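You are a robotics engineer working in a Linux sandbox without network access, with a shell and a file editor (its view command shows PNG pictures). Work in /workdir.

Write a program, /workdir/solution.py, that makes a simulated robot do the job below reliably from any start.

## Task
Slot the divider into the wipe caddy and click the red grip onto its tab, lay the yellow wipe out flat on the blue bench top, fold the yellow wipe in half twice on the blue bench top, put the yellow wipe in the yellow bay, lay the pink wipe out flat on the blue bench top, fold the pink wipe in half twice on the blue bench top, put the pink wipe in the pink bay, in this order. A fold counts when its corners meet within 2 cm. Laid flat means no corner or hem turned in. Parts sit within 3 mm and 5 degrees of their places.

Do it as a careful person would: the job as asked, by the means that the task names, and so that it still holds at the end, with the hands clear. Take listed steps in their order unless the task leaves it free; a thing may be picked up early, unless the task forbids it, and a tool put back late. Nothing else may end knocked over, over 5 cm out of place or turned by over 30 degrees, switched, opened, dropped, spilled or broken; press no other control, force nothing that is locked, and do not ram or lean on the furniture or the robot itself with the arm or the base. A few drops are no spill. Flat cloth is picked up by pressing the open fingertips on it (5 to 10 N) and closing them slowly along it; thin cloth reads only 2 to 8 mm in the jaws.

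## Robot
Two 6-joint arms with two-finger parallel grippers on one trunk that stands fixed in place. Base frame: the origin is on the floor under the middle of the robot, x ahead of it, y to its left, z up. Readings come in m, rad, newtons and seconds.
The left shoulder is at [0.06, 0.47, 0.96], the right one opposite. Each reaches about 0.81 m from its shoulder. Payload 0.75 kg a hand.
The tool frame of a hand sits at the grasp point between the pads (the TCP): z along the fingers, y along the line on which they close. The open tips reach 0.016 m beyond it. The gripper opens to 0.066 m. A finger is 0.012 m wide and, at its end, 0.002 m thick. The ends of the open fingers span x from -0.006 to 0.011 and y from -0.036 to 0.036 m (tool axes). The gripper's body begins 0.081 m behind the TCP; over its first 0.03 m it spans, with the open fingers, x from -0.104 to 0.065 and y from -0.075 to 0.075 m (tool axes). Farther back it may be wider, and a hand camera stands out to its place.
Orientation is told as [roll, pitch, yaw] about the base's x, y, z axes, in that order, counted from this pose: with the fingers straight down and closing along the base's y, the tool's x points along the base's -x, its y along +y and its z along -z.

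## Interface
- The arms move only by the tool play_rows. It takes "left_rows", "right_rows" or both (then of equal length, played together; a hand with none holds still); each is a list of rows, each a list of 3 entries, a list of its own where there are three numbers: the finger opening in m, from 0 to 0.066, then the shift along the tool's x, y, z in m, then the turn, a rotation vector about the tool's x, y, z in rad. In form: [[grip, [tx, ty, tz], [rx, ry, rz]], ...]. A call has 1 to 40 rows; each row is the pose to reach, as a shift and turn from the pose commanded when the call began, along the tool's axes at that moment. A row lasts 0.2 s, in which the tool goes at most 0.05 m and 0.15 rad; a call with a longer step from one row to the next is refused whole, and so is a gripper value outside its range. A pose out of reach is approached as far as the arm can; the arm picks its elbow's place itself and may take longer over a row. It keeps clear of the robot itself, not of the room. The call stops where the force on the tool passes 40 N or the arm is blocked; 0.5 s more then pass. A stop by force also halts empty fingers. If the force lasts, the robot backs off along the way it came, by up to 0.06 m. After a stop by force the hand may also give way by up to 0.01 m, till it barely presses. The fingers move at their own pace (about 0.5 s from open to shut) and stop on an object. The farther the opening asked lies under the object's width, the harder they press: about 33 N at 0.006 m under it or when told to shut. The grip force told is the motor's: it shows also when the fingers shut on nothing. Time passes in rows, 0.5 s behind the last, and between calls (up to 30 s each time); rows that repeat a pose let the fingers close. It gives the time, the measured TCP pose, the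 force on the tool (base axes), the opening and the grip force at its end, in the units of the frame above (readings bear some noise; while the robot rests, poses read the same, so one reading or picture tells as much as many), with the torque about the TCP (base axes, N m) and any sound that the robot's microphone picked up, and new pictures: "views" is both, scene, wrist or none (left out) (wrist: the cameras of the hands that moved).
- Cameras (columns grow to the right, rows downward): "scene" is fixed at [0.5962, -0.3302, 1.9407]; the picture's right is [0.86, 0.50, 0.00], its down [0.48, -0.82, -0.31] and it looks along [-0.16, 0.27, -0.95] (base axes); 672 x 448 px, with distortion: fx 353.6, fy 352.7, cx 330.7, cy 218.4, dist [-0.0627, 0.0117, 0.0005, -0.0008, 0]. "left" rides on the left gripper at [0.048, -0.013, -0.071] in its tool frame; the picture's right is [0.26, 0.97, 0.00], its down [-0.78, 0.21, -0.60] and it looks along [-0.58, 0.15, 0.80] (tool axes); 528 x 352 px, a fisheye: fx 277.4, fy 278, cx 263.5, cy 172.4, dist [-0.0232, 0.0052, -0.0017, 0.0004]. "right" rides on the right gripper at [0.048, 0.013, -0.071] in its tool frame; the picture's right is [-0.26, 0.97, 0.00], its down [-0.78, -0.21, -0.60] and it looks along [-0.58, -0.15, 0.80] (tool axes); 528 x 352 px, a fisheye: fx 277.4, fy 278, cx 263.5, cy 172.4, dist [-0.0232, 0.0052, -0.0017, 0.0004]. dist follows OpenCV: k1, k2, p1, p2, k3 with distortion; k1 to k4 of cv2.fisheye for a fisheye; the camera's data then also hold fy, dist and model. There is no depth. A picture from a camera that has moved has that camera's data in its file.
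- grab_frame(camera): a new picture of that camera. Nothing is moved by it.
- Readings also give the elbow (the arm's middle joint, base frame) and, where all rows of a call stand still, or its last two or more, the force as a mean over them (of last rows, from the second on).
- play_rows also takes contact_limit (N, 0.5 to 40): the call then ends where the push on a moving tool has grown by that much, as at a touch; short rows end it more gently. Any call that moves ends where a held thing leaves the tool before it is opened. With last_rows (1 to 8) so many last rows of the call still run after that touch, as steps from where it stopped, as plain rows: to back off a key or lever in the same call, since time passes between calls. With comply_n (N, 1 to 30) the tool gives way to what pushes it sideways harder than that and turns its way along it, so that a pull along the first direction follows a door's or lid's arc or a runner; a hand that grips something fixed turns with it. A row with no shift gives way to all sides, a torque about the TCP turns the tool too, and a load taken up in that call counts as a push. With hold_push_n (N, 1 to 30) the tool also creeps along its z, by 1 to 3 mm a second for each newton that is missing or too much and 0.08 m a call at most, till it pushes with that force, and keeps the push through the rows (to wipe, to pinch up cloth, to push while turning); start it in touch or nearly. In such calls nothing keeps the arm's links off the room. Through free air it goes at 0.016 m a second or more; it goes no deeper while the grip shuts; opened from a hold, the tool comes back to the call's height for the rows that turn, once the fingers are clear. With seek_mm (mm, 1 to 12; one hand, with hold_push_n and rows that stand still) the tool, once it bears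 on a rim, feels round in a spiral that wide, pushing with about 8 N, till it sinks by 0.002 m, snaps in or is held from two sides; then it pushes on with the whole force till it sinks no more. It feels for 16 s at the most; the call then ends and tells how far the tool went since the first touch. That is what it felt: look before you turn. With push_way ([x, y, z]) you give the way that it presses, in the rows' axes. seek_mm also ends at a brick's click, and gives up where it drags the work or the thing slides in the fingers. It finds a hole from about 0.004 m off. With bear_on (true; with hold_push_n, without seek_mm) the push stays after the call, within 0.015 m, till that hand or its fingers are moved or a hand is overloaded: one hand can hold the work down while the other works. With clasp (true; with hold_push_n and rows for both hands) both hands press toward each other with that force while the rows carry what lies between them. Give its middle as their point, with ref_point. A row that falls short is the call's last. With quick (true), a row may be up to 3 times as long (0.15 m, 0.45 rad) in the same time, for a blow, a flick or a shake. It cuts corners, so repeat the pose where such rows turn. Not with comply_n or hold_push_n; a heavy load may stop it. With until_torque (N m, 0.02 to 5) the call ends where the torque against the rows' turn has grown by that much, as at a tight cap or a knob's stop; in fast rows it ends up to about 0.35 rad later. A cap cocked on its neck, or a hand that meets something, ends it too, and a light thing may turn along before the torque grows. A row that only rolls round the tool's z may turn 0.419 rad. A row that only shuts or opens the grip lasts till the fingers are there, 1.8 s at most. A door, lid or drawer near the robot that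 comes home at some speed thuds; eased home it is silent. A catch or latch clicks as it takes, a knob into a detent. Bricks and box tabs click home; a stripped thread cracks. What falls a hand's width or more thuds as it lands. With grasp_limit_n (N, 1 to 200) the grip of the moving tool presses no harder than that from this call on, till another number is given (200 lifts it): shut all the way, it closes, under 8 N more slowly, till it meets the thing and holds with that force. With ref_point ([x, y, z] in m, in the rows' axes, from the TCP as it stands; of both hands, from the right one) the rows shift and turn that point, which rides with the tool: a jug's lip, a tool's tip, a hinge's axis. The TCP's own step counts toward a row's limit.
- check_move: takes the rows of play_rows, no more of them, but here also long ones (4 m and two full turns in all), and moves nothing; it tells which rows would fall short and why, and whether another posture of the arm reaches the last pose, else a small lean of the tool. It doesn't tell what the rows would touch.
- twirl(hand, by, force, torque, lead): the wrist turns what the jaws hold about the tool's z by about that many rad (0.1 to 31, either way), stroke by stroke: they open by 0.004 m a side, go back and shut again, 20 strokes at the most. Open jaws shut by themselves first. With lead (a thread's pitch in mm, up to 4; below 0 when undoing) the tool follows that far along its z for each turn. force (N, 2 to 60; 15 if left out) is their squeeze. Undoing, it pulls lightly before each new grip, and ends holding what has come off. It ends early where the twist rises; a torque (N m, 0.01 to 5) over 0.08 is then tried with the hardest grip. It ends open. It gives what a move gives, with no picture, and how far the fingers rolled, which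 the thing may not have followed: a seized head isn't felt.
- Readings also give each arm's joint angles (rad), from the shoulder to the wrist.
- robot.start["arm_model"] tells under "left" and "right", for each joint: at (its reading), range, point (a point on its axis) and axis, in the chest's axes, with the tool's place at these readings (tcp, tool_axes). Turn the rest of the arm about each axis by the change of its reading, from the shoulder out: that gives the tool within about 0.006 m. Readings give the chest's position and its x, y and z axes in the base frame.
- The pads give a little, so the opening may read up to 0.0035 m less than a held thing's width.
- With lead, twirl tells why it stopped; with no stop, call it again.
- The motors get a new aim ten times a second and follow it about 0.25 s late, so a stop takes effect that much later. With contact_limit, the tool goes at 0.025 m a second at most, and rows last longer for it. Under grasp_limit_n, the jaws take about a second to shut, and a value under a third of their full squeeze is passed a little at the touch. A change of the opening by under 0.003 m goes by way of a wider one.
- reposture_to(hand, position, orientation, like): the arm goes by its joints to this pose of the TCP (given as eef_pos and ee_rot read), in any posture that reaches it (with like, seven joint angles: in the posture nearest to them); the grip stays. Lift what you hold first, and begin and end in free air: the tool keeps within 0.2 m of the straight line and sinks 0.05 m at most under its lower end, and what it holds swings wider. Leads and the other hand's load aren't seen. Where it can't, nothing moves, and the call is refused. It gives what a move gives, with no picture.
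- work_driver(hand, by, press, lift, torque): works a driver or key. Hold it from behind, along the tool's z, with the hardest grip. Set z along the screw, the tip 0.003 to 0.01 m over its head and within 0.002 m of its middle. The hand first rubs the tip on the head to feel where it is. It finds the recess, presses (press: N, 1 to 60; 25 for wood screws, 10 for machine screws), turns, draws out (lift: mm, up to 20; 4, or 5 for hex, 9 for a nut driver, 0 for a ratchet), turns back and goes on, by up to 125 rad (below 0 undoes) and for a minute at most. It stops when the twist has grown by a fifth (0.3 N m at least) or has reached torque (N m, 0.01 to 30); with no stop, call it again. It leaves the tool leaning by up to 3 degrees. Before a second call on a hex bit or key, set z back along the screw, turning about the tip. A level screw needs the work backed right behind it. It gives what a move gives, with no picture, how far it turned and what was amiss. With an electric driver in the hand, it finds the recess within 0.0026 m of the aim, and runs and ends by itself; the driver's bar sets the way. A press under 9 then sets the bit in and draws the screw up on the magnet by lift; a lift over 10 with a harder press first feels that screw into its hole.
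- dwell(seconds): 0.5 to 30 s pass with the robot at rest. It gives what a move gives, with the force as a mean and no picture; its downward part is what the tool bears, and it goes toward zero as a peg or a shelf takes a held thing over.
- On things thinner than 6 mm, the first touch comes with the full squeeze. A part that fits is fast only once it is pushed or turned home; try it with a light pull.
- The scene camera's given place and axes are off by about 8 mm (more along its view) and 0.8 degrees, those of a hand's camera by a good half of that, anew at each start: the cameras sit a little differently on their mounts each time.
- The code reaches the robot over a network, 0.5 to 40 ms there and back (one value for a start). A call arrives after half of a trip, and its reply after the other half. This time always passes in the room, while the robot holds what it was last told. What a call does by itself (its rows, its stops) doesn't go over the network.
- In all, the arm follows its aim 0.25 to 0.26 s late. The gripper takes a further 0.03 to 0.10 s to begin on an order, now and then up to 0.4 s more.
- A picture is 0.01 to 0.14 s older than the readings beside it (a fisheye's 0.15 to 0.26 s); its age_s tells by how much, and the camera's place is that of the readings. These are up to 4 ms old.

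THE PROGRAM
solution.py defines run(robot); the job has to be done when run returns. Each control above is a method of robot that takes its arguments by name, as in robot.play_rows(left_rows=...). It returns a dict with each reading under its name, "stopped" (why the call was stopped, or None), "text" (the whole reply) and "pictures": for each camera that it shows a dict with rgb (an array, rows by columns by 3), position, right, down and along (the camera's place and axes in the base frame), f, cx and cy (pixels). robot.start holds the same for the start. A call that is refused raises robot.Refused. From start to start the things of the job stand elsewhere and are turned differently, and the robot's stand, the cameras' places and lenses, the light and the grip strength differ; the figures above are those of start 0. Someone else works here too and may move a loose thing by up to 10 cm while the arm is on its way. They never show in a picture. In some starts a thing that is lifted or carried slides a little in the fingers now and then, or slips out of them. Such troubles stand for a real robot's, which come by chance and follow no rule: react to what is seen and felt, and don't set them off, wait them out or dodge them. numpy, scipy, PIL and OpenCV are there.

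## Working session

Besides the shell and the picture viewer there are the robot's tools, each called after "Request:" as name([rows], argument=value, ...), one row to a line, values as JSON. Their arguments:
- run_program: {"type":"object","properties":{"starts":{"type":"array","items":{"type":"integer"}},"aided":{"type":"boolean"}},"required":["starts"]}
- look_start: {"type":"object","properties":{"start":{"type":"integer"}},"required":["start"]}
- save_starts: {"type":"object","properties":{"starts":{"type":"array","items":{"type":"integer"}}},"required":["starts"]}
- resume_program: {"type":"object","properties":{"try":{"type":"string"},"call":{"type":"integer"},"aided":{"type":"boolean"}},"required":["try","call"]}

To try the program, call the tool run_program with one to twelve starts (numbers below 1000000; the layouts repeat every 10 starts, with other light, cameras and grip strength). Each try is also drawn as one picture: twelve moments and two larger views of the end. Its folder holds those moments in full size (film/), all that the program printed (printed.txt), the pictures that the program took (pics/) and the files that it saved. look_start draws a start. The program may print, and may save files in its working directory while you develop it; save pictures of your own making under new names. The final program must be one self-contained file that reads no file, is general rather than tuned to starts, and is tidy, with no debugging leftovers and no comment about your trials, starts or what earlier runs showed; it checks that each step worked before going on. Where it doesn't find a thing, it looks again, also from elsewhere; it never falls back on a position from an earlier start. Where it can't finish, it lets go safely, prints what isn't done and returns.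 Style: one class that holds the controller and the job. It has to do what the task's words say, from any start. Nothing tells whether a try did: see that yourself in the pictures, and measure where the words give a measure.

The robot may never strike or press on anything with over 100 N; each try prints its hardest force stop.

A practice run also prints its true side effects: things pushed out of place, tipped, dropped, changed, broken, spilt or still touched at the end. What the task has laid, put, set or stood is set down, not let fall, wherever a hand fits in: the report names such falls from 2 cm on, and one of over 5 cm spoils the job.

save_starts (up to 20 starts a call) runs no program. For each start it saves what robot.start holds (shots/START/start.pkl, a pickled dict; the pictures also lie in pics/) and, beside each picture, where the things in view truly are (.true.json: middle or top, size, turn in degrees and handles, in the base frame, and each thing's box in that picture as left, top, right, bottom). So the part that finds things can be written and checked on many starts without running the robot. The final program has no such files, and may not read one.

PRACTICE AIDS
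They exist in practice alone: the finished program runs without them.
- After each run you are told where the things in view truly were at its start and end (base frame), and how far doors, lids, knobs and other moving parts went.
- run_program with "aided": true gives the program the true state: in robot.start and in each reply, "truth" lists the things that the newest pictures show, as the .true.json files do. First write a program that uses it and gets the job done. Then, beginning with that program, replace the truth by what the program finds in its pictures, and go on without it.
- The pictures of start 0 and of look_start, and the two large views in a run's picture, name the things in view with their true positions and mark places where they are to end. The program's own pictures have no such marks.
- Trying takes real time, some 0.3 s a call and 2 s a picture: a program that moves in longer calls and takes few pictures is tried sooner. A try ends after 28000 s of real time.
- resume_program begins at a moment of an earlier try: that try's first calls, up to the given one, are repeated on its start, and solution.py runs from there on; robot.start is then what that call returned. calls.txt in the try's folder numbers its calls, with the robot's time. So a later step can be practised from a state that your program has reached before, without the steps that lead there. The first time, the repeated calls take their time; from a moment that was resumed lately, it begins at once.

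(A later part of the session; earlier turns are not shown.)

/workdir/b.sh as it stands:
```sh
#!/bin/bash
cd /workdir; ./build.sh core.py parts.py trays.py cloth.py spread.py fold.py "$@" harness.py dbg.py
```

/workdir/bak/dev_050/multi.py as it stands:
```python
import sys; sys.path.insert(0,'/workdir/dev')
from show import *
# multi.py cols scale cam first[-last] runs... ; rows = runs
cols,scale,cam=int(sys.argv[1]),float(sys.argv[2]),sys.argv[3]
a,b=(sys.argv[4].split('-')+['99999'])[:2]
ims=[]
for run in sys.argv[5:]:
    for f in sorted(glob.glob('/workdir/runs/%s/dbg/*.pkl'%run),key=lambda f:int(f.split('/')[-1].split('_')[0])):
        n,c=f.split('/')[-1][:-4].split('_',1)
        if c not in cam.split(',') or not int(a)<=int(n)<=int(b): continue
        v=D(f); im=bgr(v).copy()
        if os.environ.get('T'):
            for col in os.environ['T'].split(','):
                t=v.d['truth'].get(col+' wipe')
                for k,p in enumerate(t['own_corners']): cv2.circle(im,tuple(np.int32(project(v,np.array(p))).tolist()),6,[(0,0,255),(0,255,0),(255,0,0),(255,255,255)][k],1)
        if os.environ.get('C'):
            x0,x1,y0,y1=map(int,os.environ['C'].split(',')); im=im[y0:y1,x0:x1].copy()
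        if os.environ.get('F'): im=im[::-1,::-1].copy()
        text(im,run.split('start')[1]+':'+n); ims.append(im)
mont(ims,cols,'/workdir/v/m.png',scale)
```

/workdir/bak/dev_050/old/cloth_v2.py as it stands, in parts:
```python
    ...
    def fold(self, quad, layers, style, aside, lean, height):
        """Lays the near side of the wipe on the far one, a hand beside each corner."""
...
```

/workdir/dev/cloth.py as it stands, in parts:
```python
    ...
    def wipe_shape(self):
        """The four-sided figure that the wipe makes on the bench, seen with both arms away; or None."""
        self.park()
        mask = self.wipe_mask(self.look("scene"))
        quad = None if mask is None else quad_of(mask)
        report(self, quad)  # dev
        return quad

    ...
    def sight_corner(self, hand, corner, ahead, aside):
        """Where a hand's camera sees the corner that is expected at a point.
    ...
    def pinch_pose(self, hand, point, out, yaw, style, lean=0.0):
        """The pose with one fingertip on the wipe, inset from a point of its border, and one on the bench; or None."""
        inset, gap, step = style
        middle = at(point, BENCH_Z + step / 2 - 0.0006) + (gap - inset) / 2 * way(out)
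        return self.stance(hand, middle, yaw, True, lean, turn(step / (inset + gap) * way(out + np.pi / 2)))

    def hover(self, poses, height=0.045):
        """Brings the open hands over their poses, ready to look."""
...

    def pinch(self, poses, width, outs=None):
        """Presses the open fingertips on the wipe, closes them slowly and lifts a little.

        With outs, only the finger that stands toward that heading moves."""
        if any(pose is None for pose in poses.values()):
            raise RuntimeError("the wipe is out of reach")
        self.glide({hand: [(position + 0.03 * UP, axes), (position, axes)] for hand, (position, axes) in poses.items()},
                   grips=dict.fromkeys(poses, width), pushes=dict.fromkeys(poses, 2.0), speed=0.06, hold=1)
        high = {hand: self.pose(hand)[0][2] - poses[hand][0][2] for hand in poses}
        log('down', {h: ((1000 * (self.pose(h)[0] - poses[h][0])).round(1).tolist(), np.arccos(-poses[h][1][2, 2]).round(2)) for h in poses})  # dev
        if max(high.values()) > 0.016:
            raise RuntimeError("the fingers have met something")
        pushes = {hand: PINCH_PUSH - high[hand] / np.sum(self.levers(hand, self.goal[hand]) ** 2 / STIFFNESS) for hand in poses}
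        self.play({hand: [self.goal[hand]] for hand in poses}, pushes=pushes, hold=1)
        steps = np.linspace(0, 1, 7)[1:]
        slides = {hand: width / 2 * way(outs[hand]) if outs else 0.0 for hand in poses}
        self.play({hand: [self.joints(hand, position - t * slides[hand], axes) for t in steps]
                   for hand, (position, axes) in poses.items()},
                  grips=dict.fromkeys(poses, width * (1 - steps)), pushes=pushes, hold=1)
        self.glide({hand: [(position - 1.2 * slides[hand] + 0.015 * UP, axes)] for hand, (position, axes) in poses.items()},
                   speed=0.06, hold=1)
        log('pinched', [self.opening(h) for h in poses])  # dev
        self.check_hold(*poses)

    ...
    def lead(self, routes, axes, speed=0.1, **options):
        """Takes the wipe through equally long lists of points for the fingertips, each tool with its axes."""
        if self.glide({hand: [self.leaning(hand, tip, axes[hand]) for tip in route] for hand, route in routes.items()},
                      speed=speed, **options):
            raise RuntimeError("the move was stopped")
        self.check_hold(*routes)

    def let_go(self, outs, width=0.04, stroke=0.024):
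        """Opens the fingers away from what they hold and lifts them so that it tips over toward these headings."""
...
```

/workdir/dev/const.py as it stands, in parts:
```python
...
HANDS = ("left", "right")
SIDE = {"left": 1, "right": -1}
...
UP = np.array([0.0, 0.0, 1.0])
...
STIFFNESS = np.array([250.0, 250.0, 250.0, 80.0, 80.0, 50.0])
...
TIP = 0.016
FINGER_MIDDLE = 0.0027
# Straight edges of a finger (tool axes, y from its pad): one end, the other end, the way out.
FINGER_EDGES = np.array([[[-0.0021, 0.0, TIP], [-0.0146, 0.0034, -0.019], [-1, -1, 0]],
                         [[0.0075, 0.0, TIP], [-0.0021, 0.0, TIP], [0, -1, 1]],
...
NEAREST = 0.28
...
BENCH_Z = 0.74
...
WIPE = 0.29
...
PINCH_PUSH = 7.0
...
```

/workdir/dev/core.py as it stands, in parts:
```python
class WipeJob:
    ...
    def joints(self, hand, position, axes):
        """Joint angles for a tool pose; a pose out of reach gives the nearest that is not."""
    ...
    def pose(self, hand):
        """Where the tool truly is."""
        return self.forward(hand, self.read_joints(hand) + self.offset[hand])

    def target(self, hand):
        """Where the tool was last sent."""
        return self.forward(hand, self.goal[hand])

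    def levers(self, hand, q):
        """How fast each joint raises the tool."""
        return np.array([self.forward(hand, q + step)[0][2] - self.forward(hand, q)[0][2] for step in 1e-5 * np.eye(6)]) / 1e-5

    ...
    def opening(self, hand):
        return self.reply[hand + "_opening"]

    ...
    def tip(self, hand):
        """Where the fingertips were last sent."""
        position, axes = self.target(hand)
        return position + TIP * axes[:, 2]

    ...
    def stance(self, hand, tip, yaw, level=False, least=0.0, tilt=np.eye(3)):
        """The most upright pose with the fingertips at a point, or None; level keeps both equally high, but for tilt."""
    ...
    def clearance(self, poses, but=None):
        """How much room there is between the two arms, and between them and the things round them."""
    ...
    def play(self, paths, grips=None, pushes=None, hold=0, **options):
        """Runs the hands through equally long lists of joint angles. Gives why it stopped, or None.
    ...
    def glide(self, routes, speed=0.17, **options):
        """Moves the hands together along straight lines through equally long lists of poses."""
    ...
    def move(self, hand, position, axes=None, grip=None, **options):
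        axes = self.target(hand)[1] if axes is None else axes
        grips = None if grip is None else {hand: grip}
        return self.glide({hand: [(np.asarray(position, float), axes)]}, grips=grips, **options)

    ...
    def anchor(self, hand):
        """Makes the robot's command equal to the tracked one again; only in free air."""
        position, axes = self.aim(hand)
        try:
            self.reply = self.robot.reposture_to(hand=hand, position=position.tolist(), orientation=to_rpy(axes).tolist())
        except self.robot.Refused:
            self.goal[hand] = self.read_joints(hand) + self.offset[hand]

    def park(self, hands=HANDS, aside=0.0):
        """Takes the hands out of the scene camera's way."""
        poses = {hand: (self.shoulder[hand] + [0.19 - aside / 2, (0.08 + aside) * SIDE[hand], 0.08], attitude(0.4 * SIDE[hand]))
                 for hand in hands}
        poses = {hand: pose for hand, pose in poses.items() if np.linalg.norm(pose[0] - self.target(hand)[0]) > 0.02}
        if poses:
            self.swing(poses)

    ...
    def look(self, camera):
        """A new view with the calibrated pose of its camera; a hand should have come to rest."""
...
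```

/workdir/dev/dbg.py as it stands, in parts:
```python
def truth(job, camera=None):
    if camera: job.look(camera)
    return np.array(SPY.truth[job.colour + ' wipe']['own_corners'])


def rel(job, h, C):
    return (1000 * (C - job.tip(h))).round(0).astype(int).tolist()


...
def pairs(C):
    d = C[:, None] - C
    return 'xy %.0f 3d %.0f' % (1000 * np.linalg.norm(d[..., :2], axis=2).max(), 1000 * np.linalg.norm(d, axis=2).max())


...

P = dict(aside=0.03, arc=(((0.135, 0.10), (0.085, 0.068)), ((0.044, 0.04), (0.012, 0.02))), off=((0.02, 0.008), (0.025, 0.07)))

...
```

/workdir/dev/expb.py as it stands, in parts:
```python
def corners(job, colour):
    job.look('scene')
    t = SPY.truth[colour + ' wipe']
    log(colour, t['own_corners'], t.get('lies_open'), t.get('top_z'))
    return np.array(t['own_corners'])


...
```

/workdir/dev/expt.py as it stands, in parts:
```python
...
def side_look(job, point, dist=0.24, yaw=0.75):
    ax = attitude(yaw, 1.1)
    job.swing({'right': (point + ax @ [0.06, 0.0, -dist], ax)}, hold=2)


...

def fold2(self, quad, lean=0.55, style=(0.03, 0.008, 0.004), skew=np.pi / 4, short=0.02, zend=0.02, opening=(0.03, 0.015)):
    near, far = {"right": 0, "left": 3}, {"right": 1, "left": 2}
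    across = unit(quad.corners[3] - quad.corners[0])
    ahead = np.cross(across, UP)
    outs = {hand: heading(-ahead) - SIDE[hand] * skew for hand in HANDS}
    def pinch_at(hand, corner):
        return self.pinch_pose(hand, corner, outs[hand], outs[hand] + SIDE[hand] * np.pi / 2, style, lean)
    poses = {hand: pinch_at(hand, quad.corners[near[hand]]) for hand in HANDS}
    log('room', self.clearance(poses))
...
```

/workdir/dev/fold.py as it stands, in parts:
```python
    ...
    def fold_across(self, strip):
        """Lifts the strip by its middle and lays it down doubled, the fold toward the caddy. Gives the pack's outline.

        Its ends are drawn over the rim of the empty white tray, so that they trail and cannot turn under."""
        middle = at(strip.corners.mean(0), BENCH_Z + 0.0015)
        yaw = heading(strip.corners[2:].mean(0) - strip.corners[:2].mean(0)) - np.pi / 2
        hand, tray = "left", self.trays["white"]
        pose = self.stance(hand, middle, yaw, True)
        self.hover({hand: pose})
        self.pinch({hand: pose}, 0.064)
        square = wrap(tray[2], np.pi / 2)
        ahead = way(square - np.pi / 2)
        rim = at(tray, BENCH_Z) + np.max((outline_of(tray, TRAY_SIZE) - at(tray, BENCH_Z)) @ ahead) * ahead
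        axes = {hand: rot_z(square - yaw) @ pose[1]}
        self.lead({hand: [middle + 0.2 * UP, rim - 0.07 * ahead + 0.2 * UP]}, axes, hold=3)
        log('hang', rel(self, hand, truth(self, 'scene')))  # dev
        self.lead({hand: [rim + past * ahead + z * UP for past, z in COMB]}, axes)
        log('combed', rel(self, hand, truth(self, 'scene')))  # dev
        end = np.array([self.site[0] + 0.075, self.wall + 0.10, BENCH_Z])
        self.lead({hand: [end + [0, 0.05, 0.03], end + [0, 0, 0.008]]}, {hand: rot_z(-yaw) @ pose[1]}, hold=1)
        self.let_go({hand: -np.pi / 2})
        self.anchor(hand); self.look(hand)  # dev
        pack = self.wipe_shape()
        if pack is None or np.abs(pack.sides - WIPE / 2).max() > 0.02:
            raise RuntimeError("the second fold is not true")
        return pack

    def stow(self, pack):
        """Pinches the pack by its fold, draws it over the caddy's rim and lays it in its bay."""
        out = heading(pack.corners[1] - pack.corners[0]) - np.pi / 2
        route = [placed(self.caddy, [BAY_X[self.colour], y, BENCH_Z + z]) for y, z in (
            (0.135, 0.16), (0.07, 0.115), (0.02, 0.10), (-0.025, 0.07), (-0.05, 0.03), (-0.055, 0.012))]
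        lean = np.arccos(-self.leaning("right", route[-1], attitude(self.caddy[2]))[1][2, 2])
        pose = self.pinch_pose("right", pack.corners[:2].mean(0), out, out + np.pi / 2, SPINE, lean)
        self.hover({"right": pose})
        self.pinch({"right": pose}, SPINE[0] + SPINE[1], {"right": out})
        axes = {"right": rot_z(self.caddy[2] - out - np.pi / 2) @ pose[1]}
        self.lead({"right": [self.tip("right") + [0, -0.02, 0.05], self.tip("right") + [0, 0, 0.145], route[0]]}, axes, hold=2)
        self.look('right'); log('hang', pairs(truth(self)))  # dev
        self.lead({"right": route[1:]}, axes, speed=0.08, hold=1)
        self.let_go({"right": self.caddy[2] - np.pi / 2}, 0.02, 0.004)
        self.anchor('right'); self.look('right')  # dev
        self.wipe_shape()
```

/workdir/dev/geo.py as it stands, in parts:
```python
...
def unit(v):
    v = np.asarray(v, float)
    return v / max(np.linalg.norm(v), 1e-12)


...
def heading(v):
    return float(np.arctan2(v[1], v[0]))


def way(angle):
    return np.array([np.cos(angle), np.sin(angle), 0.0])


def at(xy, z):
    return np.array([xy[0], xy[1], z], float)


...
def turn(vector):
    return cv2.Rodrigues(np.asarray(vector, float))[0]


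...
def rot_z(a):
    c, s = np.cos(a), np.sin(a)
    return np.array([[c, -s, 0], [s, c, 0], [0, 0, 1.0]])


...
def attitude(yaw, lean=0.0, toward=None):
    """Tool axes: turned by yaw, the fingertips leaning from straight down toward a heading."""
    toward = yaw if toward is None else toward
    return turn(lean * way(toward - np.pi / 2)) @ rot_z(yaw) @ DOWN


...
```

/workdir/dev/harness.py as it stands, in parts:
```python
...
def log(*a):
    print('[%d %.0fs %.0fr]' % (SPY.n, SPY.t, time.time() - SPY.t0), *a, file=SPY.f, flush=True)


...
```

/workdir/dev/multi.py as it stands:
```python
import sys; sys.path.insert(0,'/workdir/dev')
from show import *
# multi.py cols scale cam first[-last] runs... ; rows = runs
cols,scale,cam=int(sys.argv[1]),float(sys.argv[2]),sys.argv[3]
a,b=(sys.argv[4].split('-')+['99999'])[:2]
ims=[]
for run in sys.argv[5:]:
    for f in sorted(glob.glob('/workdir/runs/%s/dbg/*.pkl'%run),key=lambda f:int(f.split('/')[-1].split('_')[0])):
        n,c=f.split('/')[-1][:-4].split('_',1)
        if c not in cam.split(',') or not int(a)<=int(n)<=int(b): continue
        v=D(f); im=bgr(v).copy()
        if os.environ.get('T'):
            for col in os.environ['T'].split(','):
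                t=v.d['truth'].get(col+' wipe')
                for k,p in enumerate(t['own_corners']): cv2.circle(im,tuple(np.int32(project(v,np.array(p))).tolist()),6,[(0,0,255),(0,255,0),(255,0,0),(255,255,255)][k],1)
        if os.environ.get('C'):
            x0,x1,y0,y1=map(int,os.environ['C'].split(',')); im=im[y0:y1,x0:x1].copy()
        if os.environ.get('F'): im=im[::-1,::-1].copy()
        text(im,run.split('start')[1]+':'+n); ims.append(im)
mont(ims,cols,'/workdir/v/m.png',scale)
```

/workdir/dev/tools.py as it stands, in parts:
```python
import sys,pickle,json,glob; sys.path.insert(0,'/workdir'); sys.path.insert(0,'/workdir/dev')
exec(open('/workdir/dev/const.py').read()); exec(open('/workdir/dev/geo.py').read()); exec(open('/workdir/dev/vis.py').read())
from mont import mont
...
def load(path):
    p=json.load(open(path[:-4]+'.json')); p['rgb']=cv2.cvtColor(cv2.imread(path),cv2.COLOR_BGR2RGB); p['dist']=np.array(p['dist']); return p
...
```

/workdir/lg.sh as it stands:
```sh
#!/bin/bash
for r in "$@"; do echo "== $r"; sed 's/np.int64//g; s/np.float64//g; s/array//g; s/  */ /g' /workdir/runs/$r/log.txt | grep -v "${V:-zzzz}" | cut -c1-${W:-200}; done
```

```bash
cd /workdir; V='resumed' ./lg.sh 067_start1; T=yellow python3 dev/multi.py 4 0.85 right,left 0 067_start1
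```

```text
== 067_start1
[134 249s 1r] STATE yellow [[589, -53, 9], [301, -68, 5], [300, -68, 1], [593, -50, 4]] open 0.51 top 11 sides [7, 288, 4, 294] xy 294 3d 294
[134 249s 1r] QUAD ([[302, -71], [597, -59], [584, 86], [297, 74]], 'sides', [295, 145, 287, 145], 'gaps', [4, 9, 2, 3], 'bends', [2, 1, 2, 1])
[134 249s 1r] room 0.00030822878845652296
[138 259s 10r] corner left 2 6 truth (2, [5, -148, 1])
[139 259s 11r] corner right 5 -1 truth (2, [3, 1, 1])
[140 261s 14r] down {'left': ([2.2, 0.4, 4.4], (0.56)), 'right': ([1.3, -1.4, 6.0], (0.56))}
[143 265s 28r] pinched [0.0, 0.0019]
[143 265s 28r] Traceback (most recent call last):
 File "solution.py", line 1987, in run
 exec(open('/workdir/cmd.txt').read(), {**globals(), 'job': job, 'start': start})
 ~~~~^^^^^^^^^^^^^^^^^^^^^^^^^^^^^^^^^^^^^^^^^^^^^^^^^^^^^^^^^^^^^^^^^^^^^^^^^^^^
 File "<string>", line 1, in <module>
 File "solution.py", line 1817, in fold2
 self.pinch(poses, style[0] + style[1], outs)
 ~~~~~~~~~~^^^^^^^^^^^^^^^^^^^^^^^^^^^^^^^^^^
 File "solution.py", line 1345, in pinch
 self.check_hold(*poses)
 ~~~~~~~~~~~~~~~^^^^^^^^
 File "solution.py", line 1349, in check_hold
 raise RuntimeError("the wipe is not in the fingers")
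RuntimeError: the wipe is not in the fingers
```

View /workdir/v/m.png

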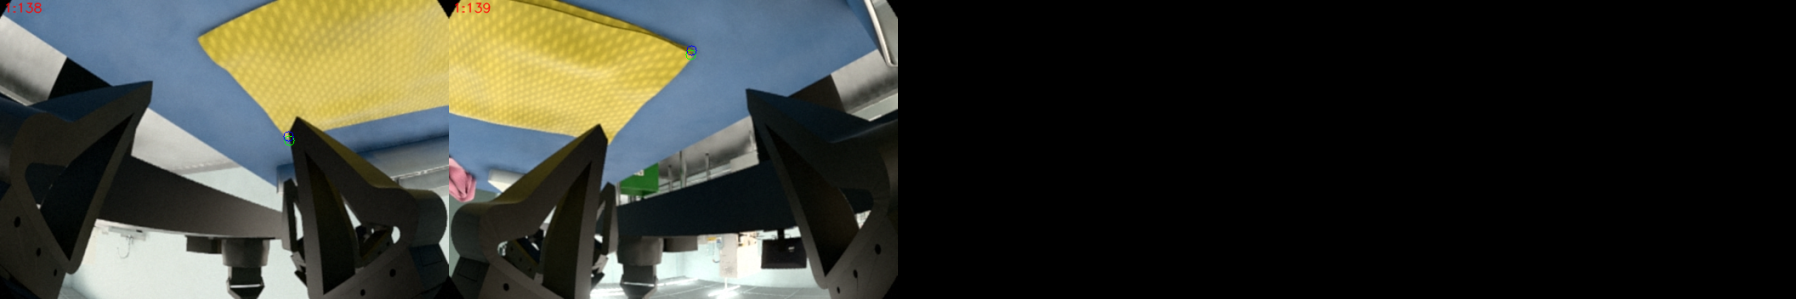

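```bash
cd /workdir; python3 - <<'E'
s=open('dev/expt.py').read()
s=s[:s.index('def fold2(')]
s+='''def fold2(self, quad, lean=(0.4, 0.25), style=(0.03, 0.008, 0.004), skew=0.7, spin=1.3, aside=0.02, short=0.02, zend=0.02, opening=(0.03, 0.015)):
    near, far = {"right": 0, "left": 3}, {"right": 1, "left": 2}
    across = unit(quad.corners[3] - quad.corners[0])
    ahead = np.cross(across, UP)
    outs = {"left": heading(-ahead), "right": heading(-ahead) + skew}
    def pinch_at(hand, corner):
        if hand == "left":
            return self.pinch_pose(hand, corner - aside * across, outs[hand], outs[hand] - np.pi / 2, (0.025, 0.013, 0.004), lean[0])
        return self.pinch_pose(hand, corner, outs[hand], outs[hand] + np.pi / 2, style, lean[1])
    poses = {hand: pinch_at(hand, quad.corners[near[hand]]) for hand in HANDS}
    log('room', self.clearance(poses))
    self.hover(poses)
    poses = {hand: pinch_at(hand, self.sight_corner(hand, quad.corners[near[hand]], -ahead, SIDE[hand] * across)) for hand in HANDS}
    self.pinch(poses, style[0] + style[1], outs)
    for h in HANDS: self.look(h)
    log('held', rel(self, 'right', truth(self)))
    def axes(share):
        return {"left": poses["left"][1], "right": rot_z(-spin * share) @ poses["right"][1]}
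    tips = {hand: self.tip(hand) for hand in HANDS}
    tops = {hand: at(tips[hand], BENCH_Z + 0.13) - (tips[hand][0] - NEAREST) * ahead for hand in HANDS}
    self.lead({hand: [tops[hand]] for hand in HANDS}, axes(0.5), hold=2)
    log('room', self.clearance({h: self.target(h) for h in HANDS}))
    goals = {hand: tops[hand] + 0.205 * ahead + SIDE[hand] * 0.02 * across for hand in HANDS}
    inset = {"left": aside, "right": 0.707 * short}
    for share, marks in ((0.9, ((0.135, 0.10), (0.085, 0.068))), (1.0, ((0.044, 0.04), (short * 0.707, zend)))):
        goals = {hand: self.sight_corner(hand, goals[hand], ahead, SIDE[hand] * across) for hand in HANDS}
        self.lead({hand: [at(goals[hand], BENCH_Z + z) - SIDE[hand] * inset[hand] * across - d * ahead for d, z in marks] for hand in HANDS}, axes(share), speed=0.08, hold=2)
        log('room', self.clearance({h: self.target(h) for h in HANDS}))
    for h in HANDS: self.look(h)
    log('laid', rel(self, 'right', truth(self)), [(1000 * (self.pose(h)[0] - self.target(h)[0])).round() for h in HANDS])
    self.let_go({"left": heading(ahead), "right": outs["right"] - spin}, *opening)
    for hand in HANDS: self.anchor(hand); self.look(hand)
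    return self.wipe_shape()
'''
s=s.replace('''self.let_go({"left": heading(ahead), "right": outs["right"] - spin}, *opening)''','''self.let_go({"left": heading(ahead), "right": outs["right"] - spin + np.pi}, *opening)''')
open('dev/expt.py','w').write(s)
s=open('dev/cloth.py').read()
s=s.replace('''        return self.stance(hand, middle, yaw, True, lean, turn(step / (inset + gap) * way(out + np.pi / 2)))''','''        pose = self.stance(hand, middle, yaw, True, lean, turn(step / (inset + gap) * way(out + np.pi / 2)))
        return pose and (pose[0] - pose[1] @ PAD_MIDDLE * [1, 1, 0], pose[1])''')
open('dev/cloth.py','w').write(s)
s=open('dev/const.py').read()
s=s.replace("FINGER_MIDDLE = 0.0027\n","FINGER_MIDDLE = 0.0027\nPAD_MIDDLE = np.array([0.0015, 0.0, -0.007])\n")
open('dev/const.py','w').write(s)
E
./b.sh expt.py
```

```text
(no output)
```

Request:
resume_program(try="066_start1", call=133, aided=true)

```text
start 1: the program ran to its end; ended at 281 s after 29 calls; force stops 0; side effects: wp pink tub was pushed out of place; picture: runs/068_start1/film.png
truly, at the start (base frame, m): divider middle [0.543, -0.45, 0.779], turned 6.0 degrees; red grip middle [0.417, -0.503, 0.751], turned -1.0 degrees; yellow wipe middle [0.339, 0.402, 0.763], its own corners [[0.313, 0.513, 0.745], [0.333, 0.418, 0.745], [0.443, 0.306, 0.77], [0.256, 0.418, 0.745]], 28% lying open; blue bench top top [0.51, 0.05, 0.74], turned -90.0 degrees; yellow bay top [0.355, -0.25, 0.744], turned -90.0 degrees; pink wipe middle [0.567, 0.41, 0.758], its own corners [[0.59, 0.487, 0.741], [0.525, 0.414, 0.741], [0.534, 0.272, 0.744], [0.682, 0.458, 0.741]], 32% lying open; pink bay top [0.555, -0.25, 0.744], turned -90.0 degrees; wipe caddy middle [0.455, -0.25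, 0.76], turned -90.0 degrees; white wash tray middle [0.343, 0.409, 0.752], turned -81.0 degrees; black wash tray middle [0.498, 0.059, 0.752], turned -142.0 degrees
truly, at the end (base frame, m): divider middle [0.543, -0.45, 0.779], turned 6.0 degrees; red grip middle [0.417, -0.503, 0.751], turned -1.0 degrees; yellow wipe middle [0.39, 0.005, 0.748], its own corners [[0.469, -0.07, 0.749], [0.418, -0.085, 0.751], [0.318, -0.03, 0.753], [0.473, -0.068, 0.743]], 31% lying open; blue bench top top [0.51, 0.05, 0.74], turned -90.0 degrees; yellow bay top [0.355, -0.25, 0.744], turned -90.0 degrees; pink wipe middle [0.567, 0.41, 0.758], its own corners [[0.59, 0.487, 0.741], [0.525, 0.414, 0.741], [0.534, 0.272, 0.744], [0.682, 0.458, 0.741]], 32% lying open; pink bay top [0.555, -0.25, 0.744], turned -90.0 degrees; white wash tray middle [0.343, 0.409, 0.752], turned -81.0 degrees; divider rest middle [0.543, -0.45, 0.752], turned 6.0 degrees
```

```bash
cd /workdir; V='resumed' ./lg.sh 068_start1; T=yellow python3 dev/multi.py 4 0.85 right,left 0 068_start1
```

```text
== 068_start1
[134 249s 1r] STATE yellow [[589, -53, 9], [301, -68, 5], [300, -68, 1], [593, -50, 4]] open 0.51 top 11 sides [7, 288, 4, 294] xy 294 3d 294
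[134 249s 1r] QUAD ([[302, -71], [596, -59], [584, 86], [297, 74]], 'sides', [295, 145, 287, 145], 'gaps', [4, 8, 3, 2], 'bends', [2, 1, 2, 1])
[134 249s 1r] room 0.024341105555776878
[138 257s 9r] corner left 2 5 truth (2, [5, -147, 1])
[139 257s 10r] corner right 1 0 truth (1, [0, 2, 5])
[140 259s 13r] down {'left': ([-1.1, 0.9, 1.5], (0.41)), 'right': ([-0.1, -1.8, 1.7], (0.27))}
[143 263s 29r] pinched [0.0025, 0.0022]
[145 263s 32r] held [[256, -7, -7], [-7, 4, -4], [-6, 2, -5], [260, -4, -12]]
[146 266s 42r] room 0.022899421154946364
[147 266s 43r] corner left 9 -9 truth (3, [-19, -143, 3])
[148 266s 44r] corner right -4 10 truth (3, [-7, 4, 3])
[149 267s 50r] TEXT ['right hand out of reach, approached as far as the arm can: row 6 (row 6: joint 6 at its end (1 is at the shoulder); short by 0.008 m and 0.087 rad)']
[149 267s 50r] room 0.08515136870638537
[150 267s 51r] corner left 0 1 truth (3, [-21, -144, 3])
[151 267s 52r] corner right -2 -2 truth (3, [-6, 2, 3])
[152 269s 58r] TEXT ['right hand out of reach, approached as far as the arm can: row 5 (row 5: joint 6 at its end (1 is at the shoulder); short by 0.013 m and 0.035 rad)']
[152 269s 58r] room 0.04899899712783709
[154 269s 61r] laid [[86, -8, -58], [1, 6, 3], [-51, 36, -47], [90, -6, -64]] [([-98., -6., 62.]), ([0., 0., 0.])]
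[162 281s 79r] STATE yellow [[469, -70, 9], [418, -85, 11], [318, -30, 13], [473, -68, 3]] open 0.31 top 44 sides [7, 53, 114, 160] xy 160 3d 160
[162 281s 79r] QUAD ([[267, -32], [467, -116], [495, 68], [367, 87]], 'sides', [217, 186, 129, 156], 'gaps', [22, 45, 4, 1], 'bends', [31, 31, 1, 13])
[162 281s 79r] CHECKPOINT shape
```

View /workdir/v/m.png

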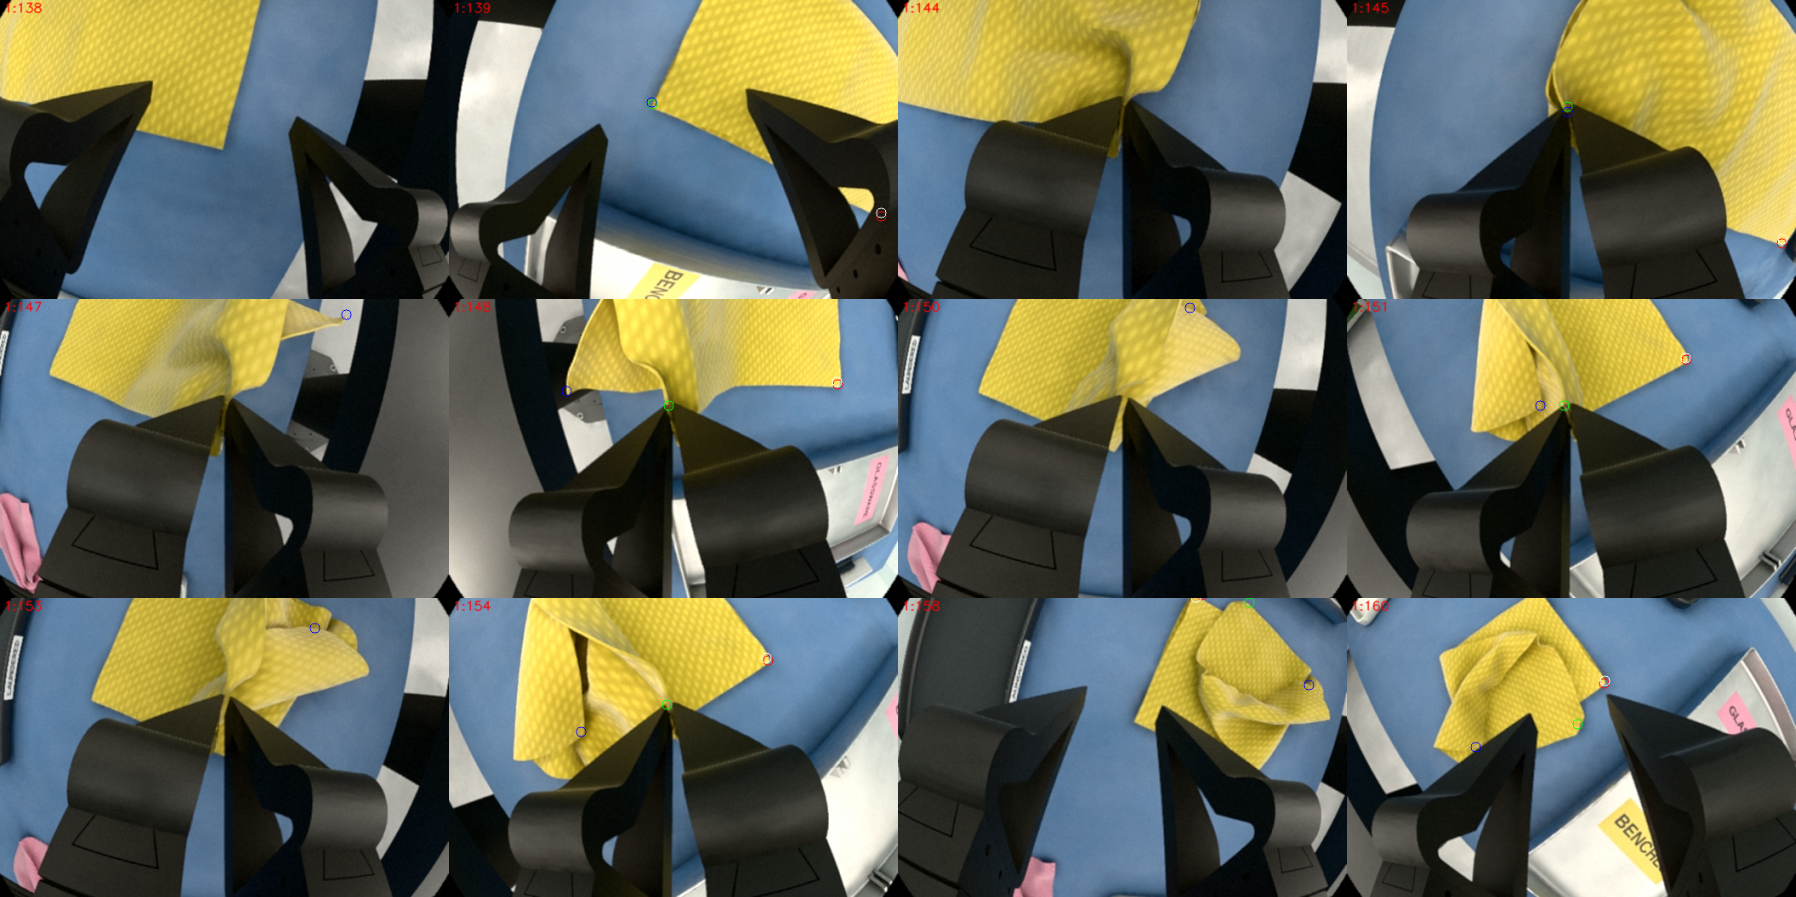

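```bash
cd /workdir; ls runs | tail -22 | tr '\n' ' '; for r in 057_start1 058_start7 059_start1; do V='CHECK\|resumed\|QUAD\|corner\|down' W=230 ./lg.sh $r | tail -9; done; python3 -c "
import pickle; s=pickle.load(open('/workdir/shots/1/start.pkl','rb')); print(s['arm_model']['right']['range'])"
cat >> dev/expt.py <<'E'


def ridge(self, strip, push=7.0, width=0.064, from_spine=0.0725, rows=6, lift=0.2, hand='left', look=True):
    yaw = heading(strip.corners[2:].mean(0) - strip.corners[:2].mean(0)) - np.pi / 2
    middle = at(strip.corners[[0, 3]].mean(0), BENCH_Z + 0.0015) + from_spine * way(yaw)
    pose = position, axes = self.stance(hand, middle, yaw, True)
    self.hover({hand: pose}, 0.03)
    self.glide({hand: [(position + 0.02 * UP, axes), pose]}, grips={hand: width}, pushes={hand: 2.0}, speed=0.06, hold=1)
    high = self.pose(hand)[0][2] - position[2]
    pushes = {hand: push - high / np.sum(self.levers(hand, self.goal[hand]) ** 2 / STIFFNESS)}
    self.play({hand: [self.goal[hand]]}, pushes=pushes, hold=2)
    steps = np.arange(1, rows + 1) / rows
    for part in np.split(steps, 2):
        self.play({hand: [self.goal[hand]] * len(part)}, grips={hand: width * (1 - part)}, pushes=pushes, hold=1)
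        log('push', push, 'open', self.opening(hand), rel(self, hand, truth(self, hand)))
    self.lead({hand: [middle + lift * UP]}, {hand: axes}, hold=3)
    if look:
        side_look(self, middle + 0.12 * UP, 0.2, 0.9); self.look('right')
    C = truth(self, 'scene'); log('hang', self.opening(hand), rel(self, hand, C), pairs(C))
E
./b.sh expt.py; echo "ridge(job, job.wipe_shape(), push=14, rows=10)" > cmd.txt
```

```text
050_start1 050_start2 050_start6 050_start8 051_start1 052_start1 053_start1 054_start7 055_start1 056_start1 057_start1 058_start7 059_start1 060_start1 061_start1 062_start1 063_start1 064_start1 065_start1 066_start1 067_start1 068_start1 [139 265s 145r] Traceback (most recent call last):
 File "solution.py", line 1819, in run
 exec(open('/workdir/cmd.txt').read(), {**globals(), 'job': job, 'start': start})
 ~~~~^^^^^^^^^^^^^^^^^^^^^^^^^^^^^^^^^^^^^^^^^^^^^^^^^^^^^^^^^^^^^^^^^^^^^^^^^^^^
 File "<string>", line 3, in <module>
 File "solution.py", line 1650, in fold_across
 raise RuntimeError("the second fold is not true")
RuntimeError: the second fold is not true

[220 336s 109r] pinched [0.0032]
[222 343s 137r] hang [[71, -13, -121], [61, -5, -121], [59, 22, -121], [44, 38, -119]]
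[224 348s 159r] combed [[75, 102, -34], [67, 105, -27], [87, 99, -27], [85, 97, -26]]
[231 362s 192r] STATE yellow [[430, 38, 1], [422, 41, 7], [443, 36, 6], [442, 34, 7]] open 0.26 top 34 sides [14, 10, 22, 2] xy 22 3d 22
[237 374s 220r] pinched [0.0027]
[239 378s 236r] hang xy 67 3d 67
[246 390s 277r] STATE yellow [[433, -184, 5], [435, -188, 13], [431, -169, 17], [379, -173, 9]] open 0.25 top 37 sides [55, 9, 20, 53] xy 58 3d 58
[247 390s 278r] fit_caddy 123 121 [-0.6 0.4 -1.2]
[247 390s 278r] [ 0.4545 -0.2547 -0.0105]
== 059_start1
[123 225s 1r] STATE yellow [[487, 143, 10], [498, -146, 6], [498, -147, 1], [484, 147, 4]] open 0.51 top 10 sides [8, 289, 5, 294] xy 294 3d 294
[129 239s 46r] pinched [0.0055]
[130 239s 48r] gathered [[96, 146, -7], [103, -138, -11], [105, -139, -15], [93, 150, -12]]
[135 258s 129r] hang 0.005 [[17, 10, -172], [52, -14, -161], [40, 3, -170], [19, 7, -190]] xy 42 3d 49
[144 281s 226r] STATE yellow [[382, 107, 10], [420, 79, 1], [406, 98, 1], [386, 124, 8]] open 0.28 top 32 sides [18, 48, 24, 34] xy 56 3d 57
[[-3.05433, 3.05433], [-1.81514, 1.22173], [0.0, 0.0], [0.03491, 3.10669], [-3.05433, 3.05433], [-1.8326, 2.19911], [-3.05433, 3.05433]]
```

Request:
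resume_program(try="057_start1", call=122, aided=true)

```text
start 1: the program ran to its end; ended at 249 s after 13 calls; force stops 0; side effects: wp pink tub was pushed out of place; wp yellow is still touched; picture: runs/069_start1/film.png
truly, at the start (base frame, m): divider middle [0.543, -0.45, 0.779], turned 6.0 degrees; red grip middle [0.417, -0.503, 0.751], turned -1.0 degrees; yellow wipe middle [0.339, 0.402, 0.763], its own corners [[0.313, 0.513, 0.745], [0.333, 0.418, 0.745], [0.443, 0.306, 0.77], [0.256, 0.418, 0.745]], 28% lying open; blue bench top top [0.51, 0.05, 0.74], turned -90.0 degrees; yellow bay top [0.355, -0.25, 0.744], turned -90.0 degrees; pink wipe middle [0.567, 0.41, 0.758], its own corners [[0.59, 0.487, 0.741], [0.525, 0.414, 0.741], [0.534, 0.272, 0.744], [0.682, 0.458, 0.741]], 32% lying open; pink bay top [0.555, -0.25, 0.744], turned -90.0 degrees; wipe caddy middle [0.455, -0.25, 0.76], turned -90.0 degrees; white wash tray middle [0.343, 0.409, 0.752], turned -81.0 degrees; black wash tray middle [0.498, 0.059, 0.752], turned -142.0 degrees
truly, at the end (base frame, m): divider middle [0.543, -0.45, 0.779], turned 6.0 degrees; red grip middle [0.417, -0.503, 0.751], turned -1.0 degrees; yellow wipe middle [0.42, -0.008, 0.877], its own corners [[0.485, 0.012, 0.812], [0.445, -0.055, 0.81], [0.464, -0.046, 0.809], [0.472, 0.007, 0.792]], 9% lying open; blue bench top top [0.51, 0.05, 0.74], turned -90.0 degrees; yellow bay top [0.355, -0.25, 0.744], turned -90.0 degrees; pink wipe middle [0.567, 0.41, 0.758], its own corners [[0.59, 0.487, 0.741], [0.525, 0.414, 0.741], [0.534, 0.272, 0.744], [0.682, 0.458, 0.741]], 32% lying open; pink bay top [0.555, -0.25, 0.744], turned -90.0 degrees; wipe caddy middle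 [0.455, -0.25, 0.76], turned -90.0 degrees; black wash tray middle [0.709, 0.058, 0.752], turned -90.0 degrees; divider rest middle [0.543, -0.45, 0.752], turned 6.0 degrees
```

```bash
cd /workdir; V='resumed\|STATE\|QUAD' ./lg.sh 069_start1; T=yellow python3 dev/multi.py 4 0.85 right,left 0 069_start1
```

```text
== 069_start1
[129 237s 24r] push 14 open 0.0305 [[56, 133, 9], [70, -134, 4], [70, -135, 0], [54, 138, 3]]
[131 240s 32r] push 14 open 0.0029 [[54, 120, 8], [62, -127, 4], [64, -129, 0], [51, 131, 4]]
[135 249s 66r] hang 0.0028 [[63, 17, -129], [23, -50, -131], [42, -41, -132], [50, 12, -149]] xy 78 3d 78
```

View /workdir/v/m.png

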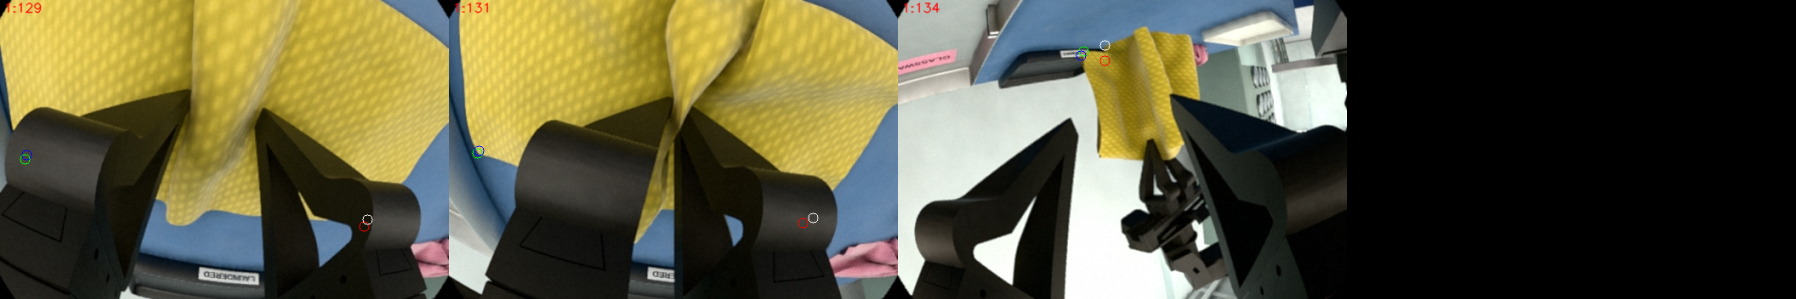

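```bash
cd /workdir; python3 - <<'E'
s=open('dev/cloth.py').read()
s=s.replace("def pinch(self, poses, width, outs=None):","def pinch(self, poses, width, outs=None, push=PINCH_PUSH):").replace("{hand: PINCH_PUSH - high[hand]","{hand: push - high[hand]")
s=s.replace("steps = np.linspace(0, 1, 7)[1:]\n        slides","steps = np.linspace(0, 1, round(width / 0.006) + 1)[1:]\n        slides")
open('dev/cloth.py','w').write(s)
s=open('dev/fold.py').read()
s=s.replace("self.pinch({hand: pose}, 0.064)","self.pinch({hand: pose}, 0.064, push=P['ridge'])")
s=s.replace("(0.135, 0.16), (0.07, 0.115), (0.02, 0.10), (-0.025, 0.07), (-0.05, 0.03), (-0.055, 0.012))]","(0.15, 0.05), (0.115, 0.07), (0.05, 0.07), (0.0, 0.06), (-0.04, 0.04), (-0.06, 0.015))]")
s=s.replace("""[self.tip("right") + [0, -0.02, 0.05], self.tip("right") + [0, 0, 0.145], route[0]]}, axes, hold=2)""","""route[:3]}, axes, speed=0.08, hold=2)""").replace("route[1:]}, axes, speed=0.08","route[3:]}, axes, speed=0.08")
s=s.replace("""        log('hang', rel(self, hand, truth(self, 'scene')))  # dev
""","""        log('hang', rel(self, hand, truth(self, 'scene')))  # dev
        if P['side']: side_look(self, rim + 0.08 * ahead + 0.05 * UP, 0.28, 0.9)  # dev
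""").replace("""        log('combed', rel(self, hand, truth(self, 'scene')))  # dev
""","""        log('combed', rel(self, hand, truth(self, 'scene')))  # dev
        if P['side']: self.look('right'); self.park(['right'])  # dev
""")
s=s.replace("""        if pack is None or np.abs(pack.sides - WIPE / 2).max() > 0.02:""","""        if pack is None or np.abs(pack.sides - WIPE / 2).max() > 0.04:""")
open('dev/fold.py','w').write(s)
s=open('dev/dbg.py').read()
s=s.replace("P = dict(","P = dict(ridge=14.0, side=False, ")
open('dev/dbg.py','w').write(s)
E
./b.sh expt.py; echo "P['side']=True; job.stow(job.fold_across(job.wipe_shape()))" > cmd.txt
```

```text
(no output)
```

Request:
resume_program(try="057_start1", call=122, aided=true)

```text
start 1: the program ran to its end; ended at 312 s after 36 calls; force stops 0; side effects: wp pink tub was pushed out of place; picture: runs/070_start1/film.png
truly, at the start (base frame, m): divider middle [0.543, -0.45, 0.779], turned 6.0 degrees; red grip middle [0.417, -0.503, 0.751], turned -1.0 degrees; yellow wipe middle [0.339, 0.402, 0.763], its own corners [[0.313, 0.513, 0.745], [0.333, 0.418, 0.745], [0.443, 0.306, 0.77], [0.256, 0.418, 0.745]], 28% lying open; blue bench top top [0.51, 0.05, 0.74], turned -90.0 degrees; yellow bay top [0.355, -0.25, 0.744], turned -90.0 degrees; pink wipe middle [0.567, 0.41, 0.758], its own corners [[0.59, 0.487, 0.741], [0.525, 0.414, 0.741], [0.534, 0.272, 0.744], [0.682, 0.458, 0.741]], 32% lying open; pink bay top [0.555, -0.25, 0.744], turned -90.0 degrees; wipe caddy middle [0.455, -0.25, 0.76], turned -90.0 degrees; white wash tray middle [0.343, 0.409, 0.752], turned -81.0 degrees; black wash tray middle [0.498, 0.059, 0.752], turned -142.0 degrees
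truly, at the end (base frame, m): divider middle [0.543, -0.45, 0.779], turned 6.0 degrees; red grip middle [0.417, -0.503, 0.751], turned -1.0 degrees; yellow wipe middle [0.356, -0.252, 0.748], its own corners [[0.438, -0.192, 0.749], [0.428, -0.206, 0.745], [0.427, -0.192, 0.745], [0.42, -0.16, 0.75]], 29% lying open; blue bench top top [0.51, 0.05, 0.74], turned -90.0 degrees; yellow bay top [0.355, -0.25, 0.744], turned -90.0 degrees; pink wipe middle [0.567, 0.41, 0.758], its own corners [[0.59, 0.487, 0.741], [0.525, 0.414, 0.741], [0.534, 0.272, 0.744], [0.682, 0.458, 0.741]], 32% lying open; pink bay top [0.555, -0.25, 0.744], turned -90.0 degrees; white wash tray middle [0.343, 0.409, 0.752], turned -81.0 degrees; divider rest middle [0.543, -0.45, 0.752], turned 6.0 degrees
```

```bash
cd /workdir; V='resumed\|CHECK' ./lg.sh 070_start1; T=yellow python3 dev/multi.py 4 0.85 right,left 0 070_start1
```

```text
== 070_start1
[123 225s 1r] STATE yellow [[487, 143, 10], [498, -146, 6], [498, -147, 1], [484, 147, 4]] open 0.51 top 10 sides [8, 289, 5, 294] xy 294 3d 294
[123 225s 1r] QUAD ([[354, -154], [499, -153], [489, 144], [345, 140]], 'sides', [145, 298, 144, 294], 'gaps', [3, 3, 5, 2], 'bends', [1, 1, 1, 2])
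[126 234s 10r] down {'left': ([-3.6, -2.3, 0.0], (0.1))}
[129 246s 49r] pinched [0.0079]
[131 253s 74r] hang [[46, 33, -135], [56, -35, -119], [59, -11, -131], [45, 6, -156]]
[134 265s 112r] combed [[41, 139, -28], [59, 97, -34], [44, 122, -34], [24, 153, -30]]
[143 286s 162r] STATE yellow [[425, 78, 7], [437, 41, 1], [427, 64, 1], [411, 96, 6]] open 0.29 top 26 sides [23, 39, 25, 36] xy 61 3d 61
[143 286s 162r] QUAD ([[299, -87], [445, -80], [424, 96], [275, 68]], 'sides', [147, 177, 152, 157], 'gaps', [1, 10, 14, 5], 'bends', [1, 6, 1, 2])
[146 294s 169r] down {'right': ([-2.2, -0.3, 1.1], (0.12))}
[149 298s 182r] pinched [0.0035]
[151 302s 193r] hang xy 48 3d 48
[158 312s 212r] STATE yellow [[438, -192, 9], [428, -206, 5], [427, -192, 5], [420, -160, 10]] open 0.29 top 25 sides [37, 18, 14, 33] xy 47 3d 47
[158 312s 212r] QUAD None
```

View /workdir/v/m.png

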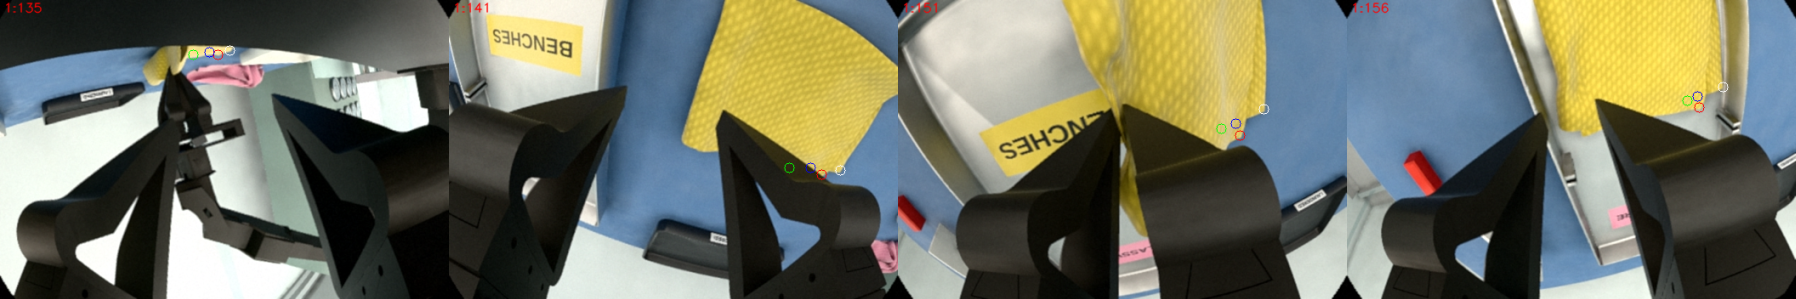

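```bash
cd /workdir; cat >> dev/expt.py <<'E'


def watch(self, quad, style, push=7.0, aside=0.03, skew=0.0, slide=1.0, rows=8, lean=0.2, rise=0.0):
    hand = 'right'
    across = unit(quad.corners[3] - quad.corners[0]); ahead = np.cross(across, UP)
    C = truth(self); near = C[np.argsort(C[:, 0])[:2]]; order = np.argsort(C[:, 0])[:2][np.argsort(near[:, 2])]
    point = at(near.mean(0), BENCH_Z) - 0.002 * ahead + (aside - 0.002) * across
    out = heading(-ahead) + skew
    pose = position, axes = self.pinch_pose(hand, point, out, out + np.pi / 2, style, lean); width = style[0] + style[1]
    ax = attitude(out + np.pi / 2, 0.75)
    eye = point - 0.012 * way(out) - 0.065 * way(out + np.pi / 2) + 0.03 * UP
    self.hover({hand: pose, 'left': (eye - TIP * ax[:, 2], ax)}, 0.03); self.move('left', eye - TIP * ax[:, 2], hold=1)
    log('room', self.clearance({hand: pose, 'left': self.target('left')}))
    self.glide({hand: [(position + 0.02 * UP, axes), pose]}, grips={hand: width}, pushes={hand: 2.0}, speed=0.06, hold=1)
    high = self.pose(hand)[0][2] - position[2]
    pushes = {hand: push - high / np.sum(self.levers(hand, self.goal[hand]) ** 2 / STIFFNESS)}
    self.play({hand: [self.goal[hand]]}, pushes=pushes, hold=2)
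    def tell():
        C = truth(self, 'left'); p, R = self.pose(hand); tip = p + TIP * R[:, 2]
        log('open %.1f' % (1000 * self.opening(hand)), 'tip', (1000 * (tip - point) @ rot_z(out)).round(1), 'low,top', (1000 * (C[order] - at(tip, BENCH_Z)) @ rot_z(out)).round().astype(int).tolist())
    tell()
    for t in np.arange(1, rows + 1) / rows:
        self.play({hand: [self.joints(hand, position - t * slide * width / 2 * way(out), axes)]}, grips={hand: width * (1 - t)}, pushes=pushes, hold=1)
        tell()
    self.move(hand, position - (slide * width / 2 + 0.005) * way(out) + 0.025 * UP, speed=0.06, hold=2)
    tell()
E
./b.sh expt.py; echo "watch(job, job.wipe_shape(), (0.03,0.008,0.004))" > cmd.txt
```

```text
(no output)
```

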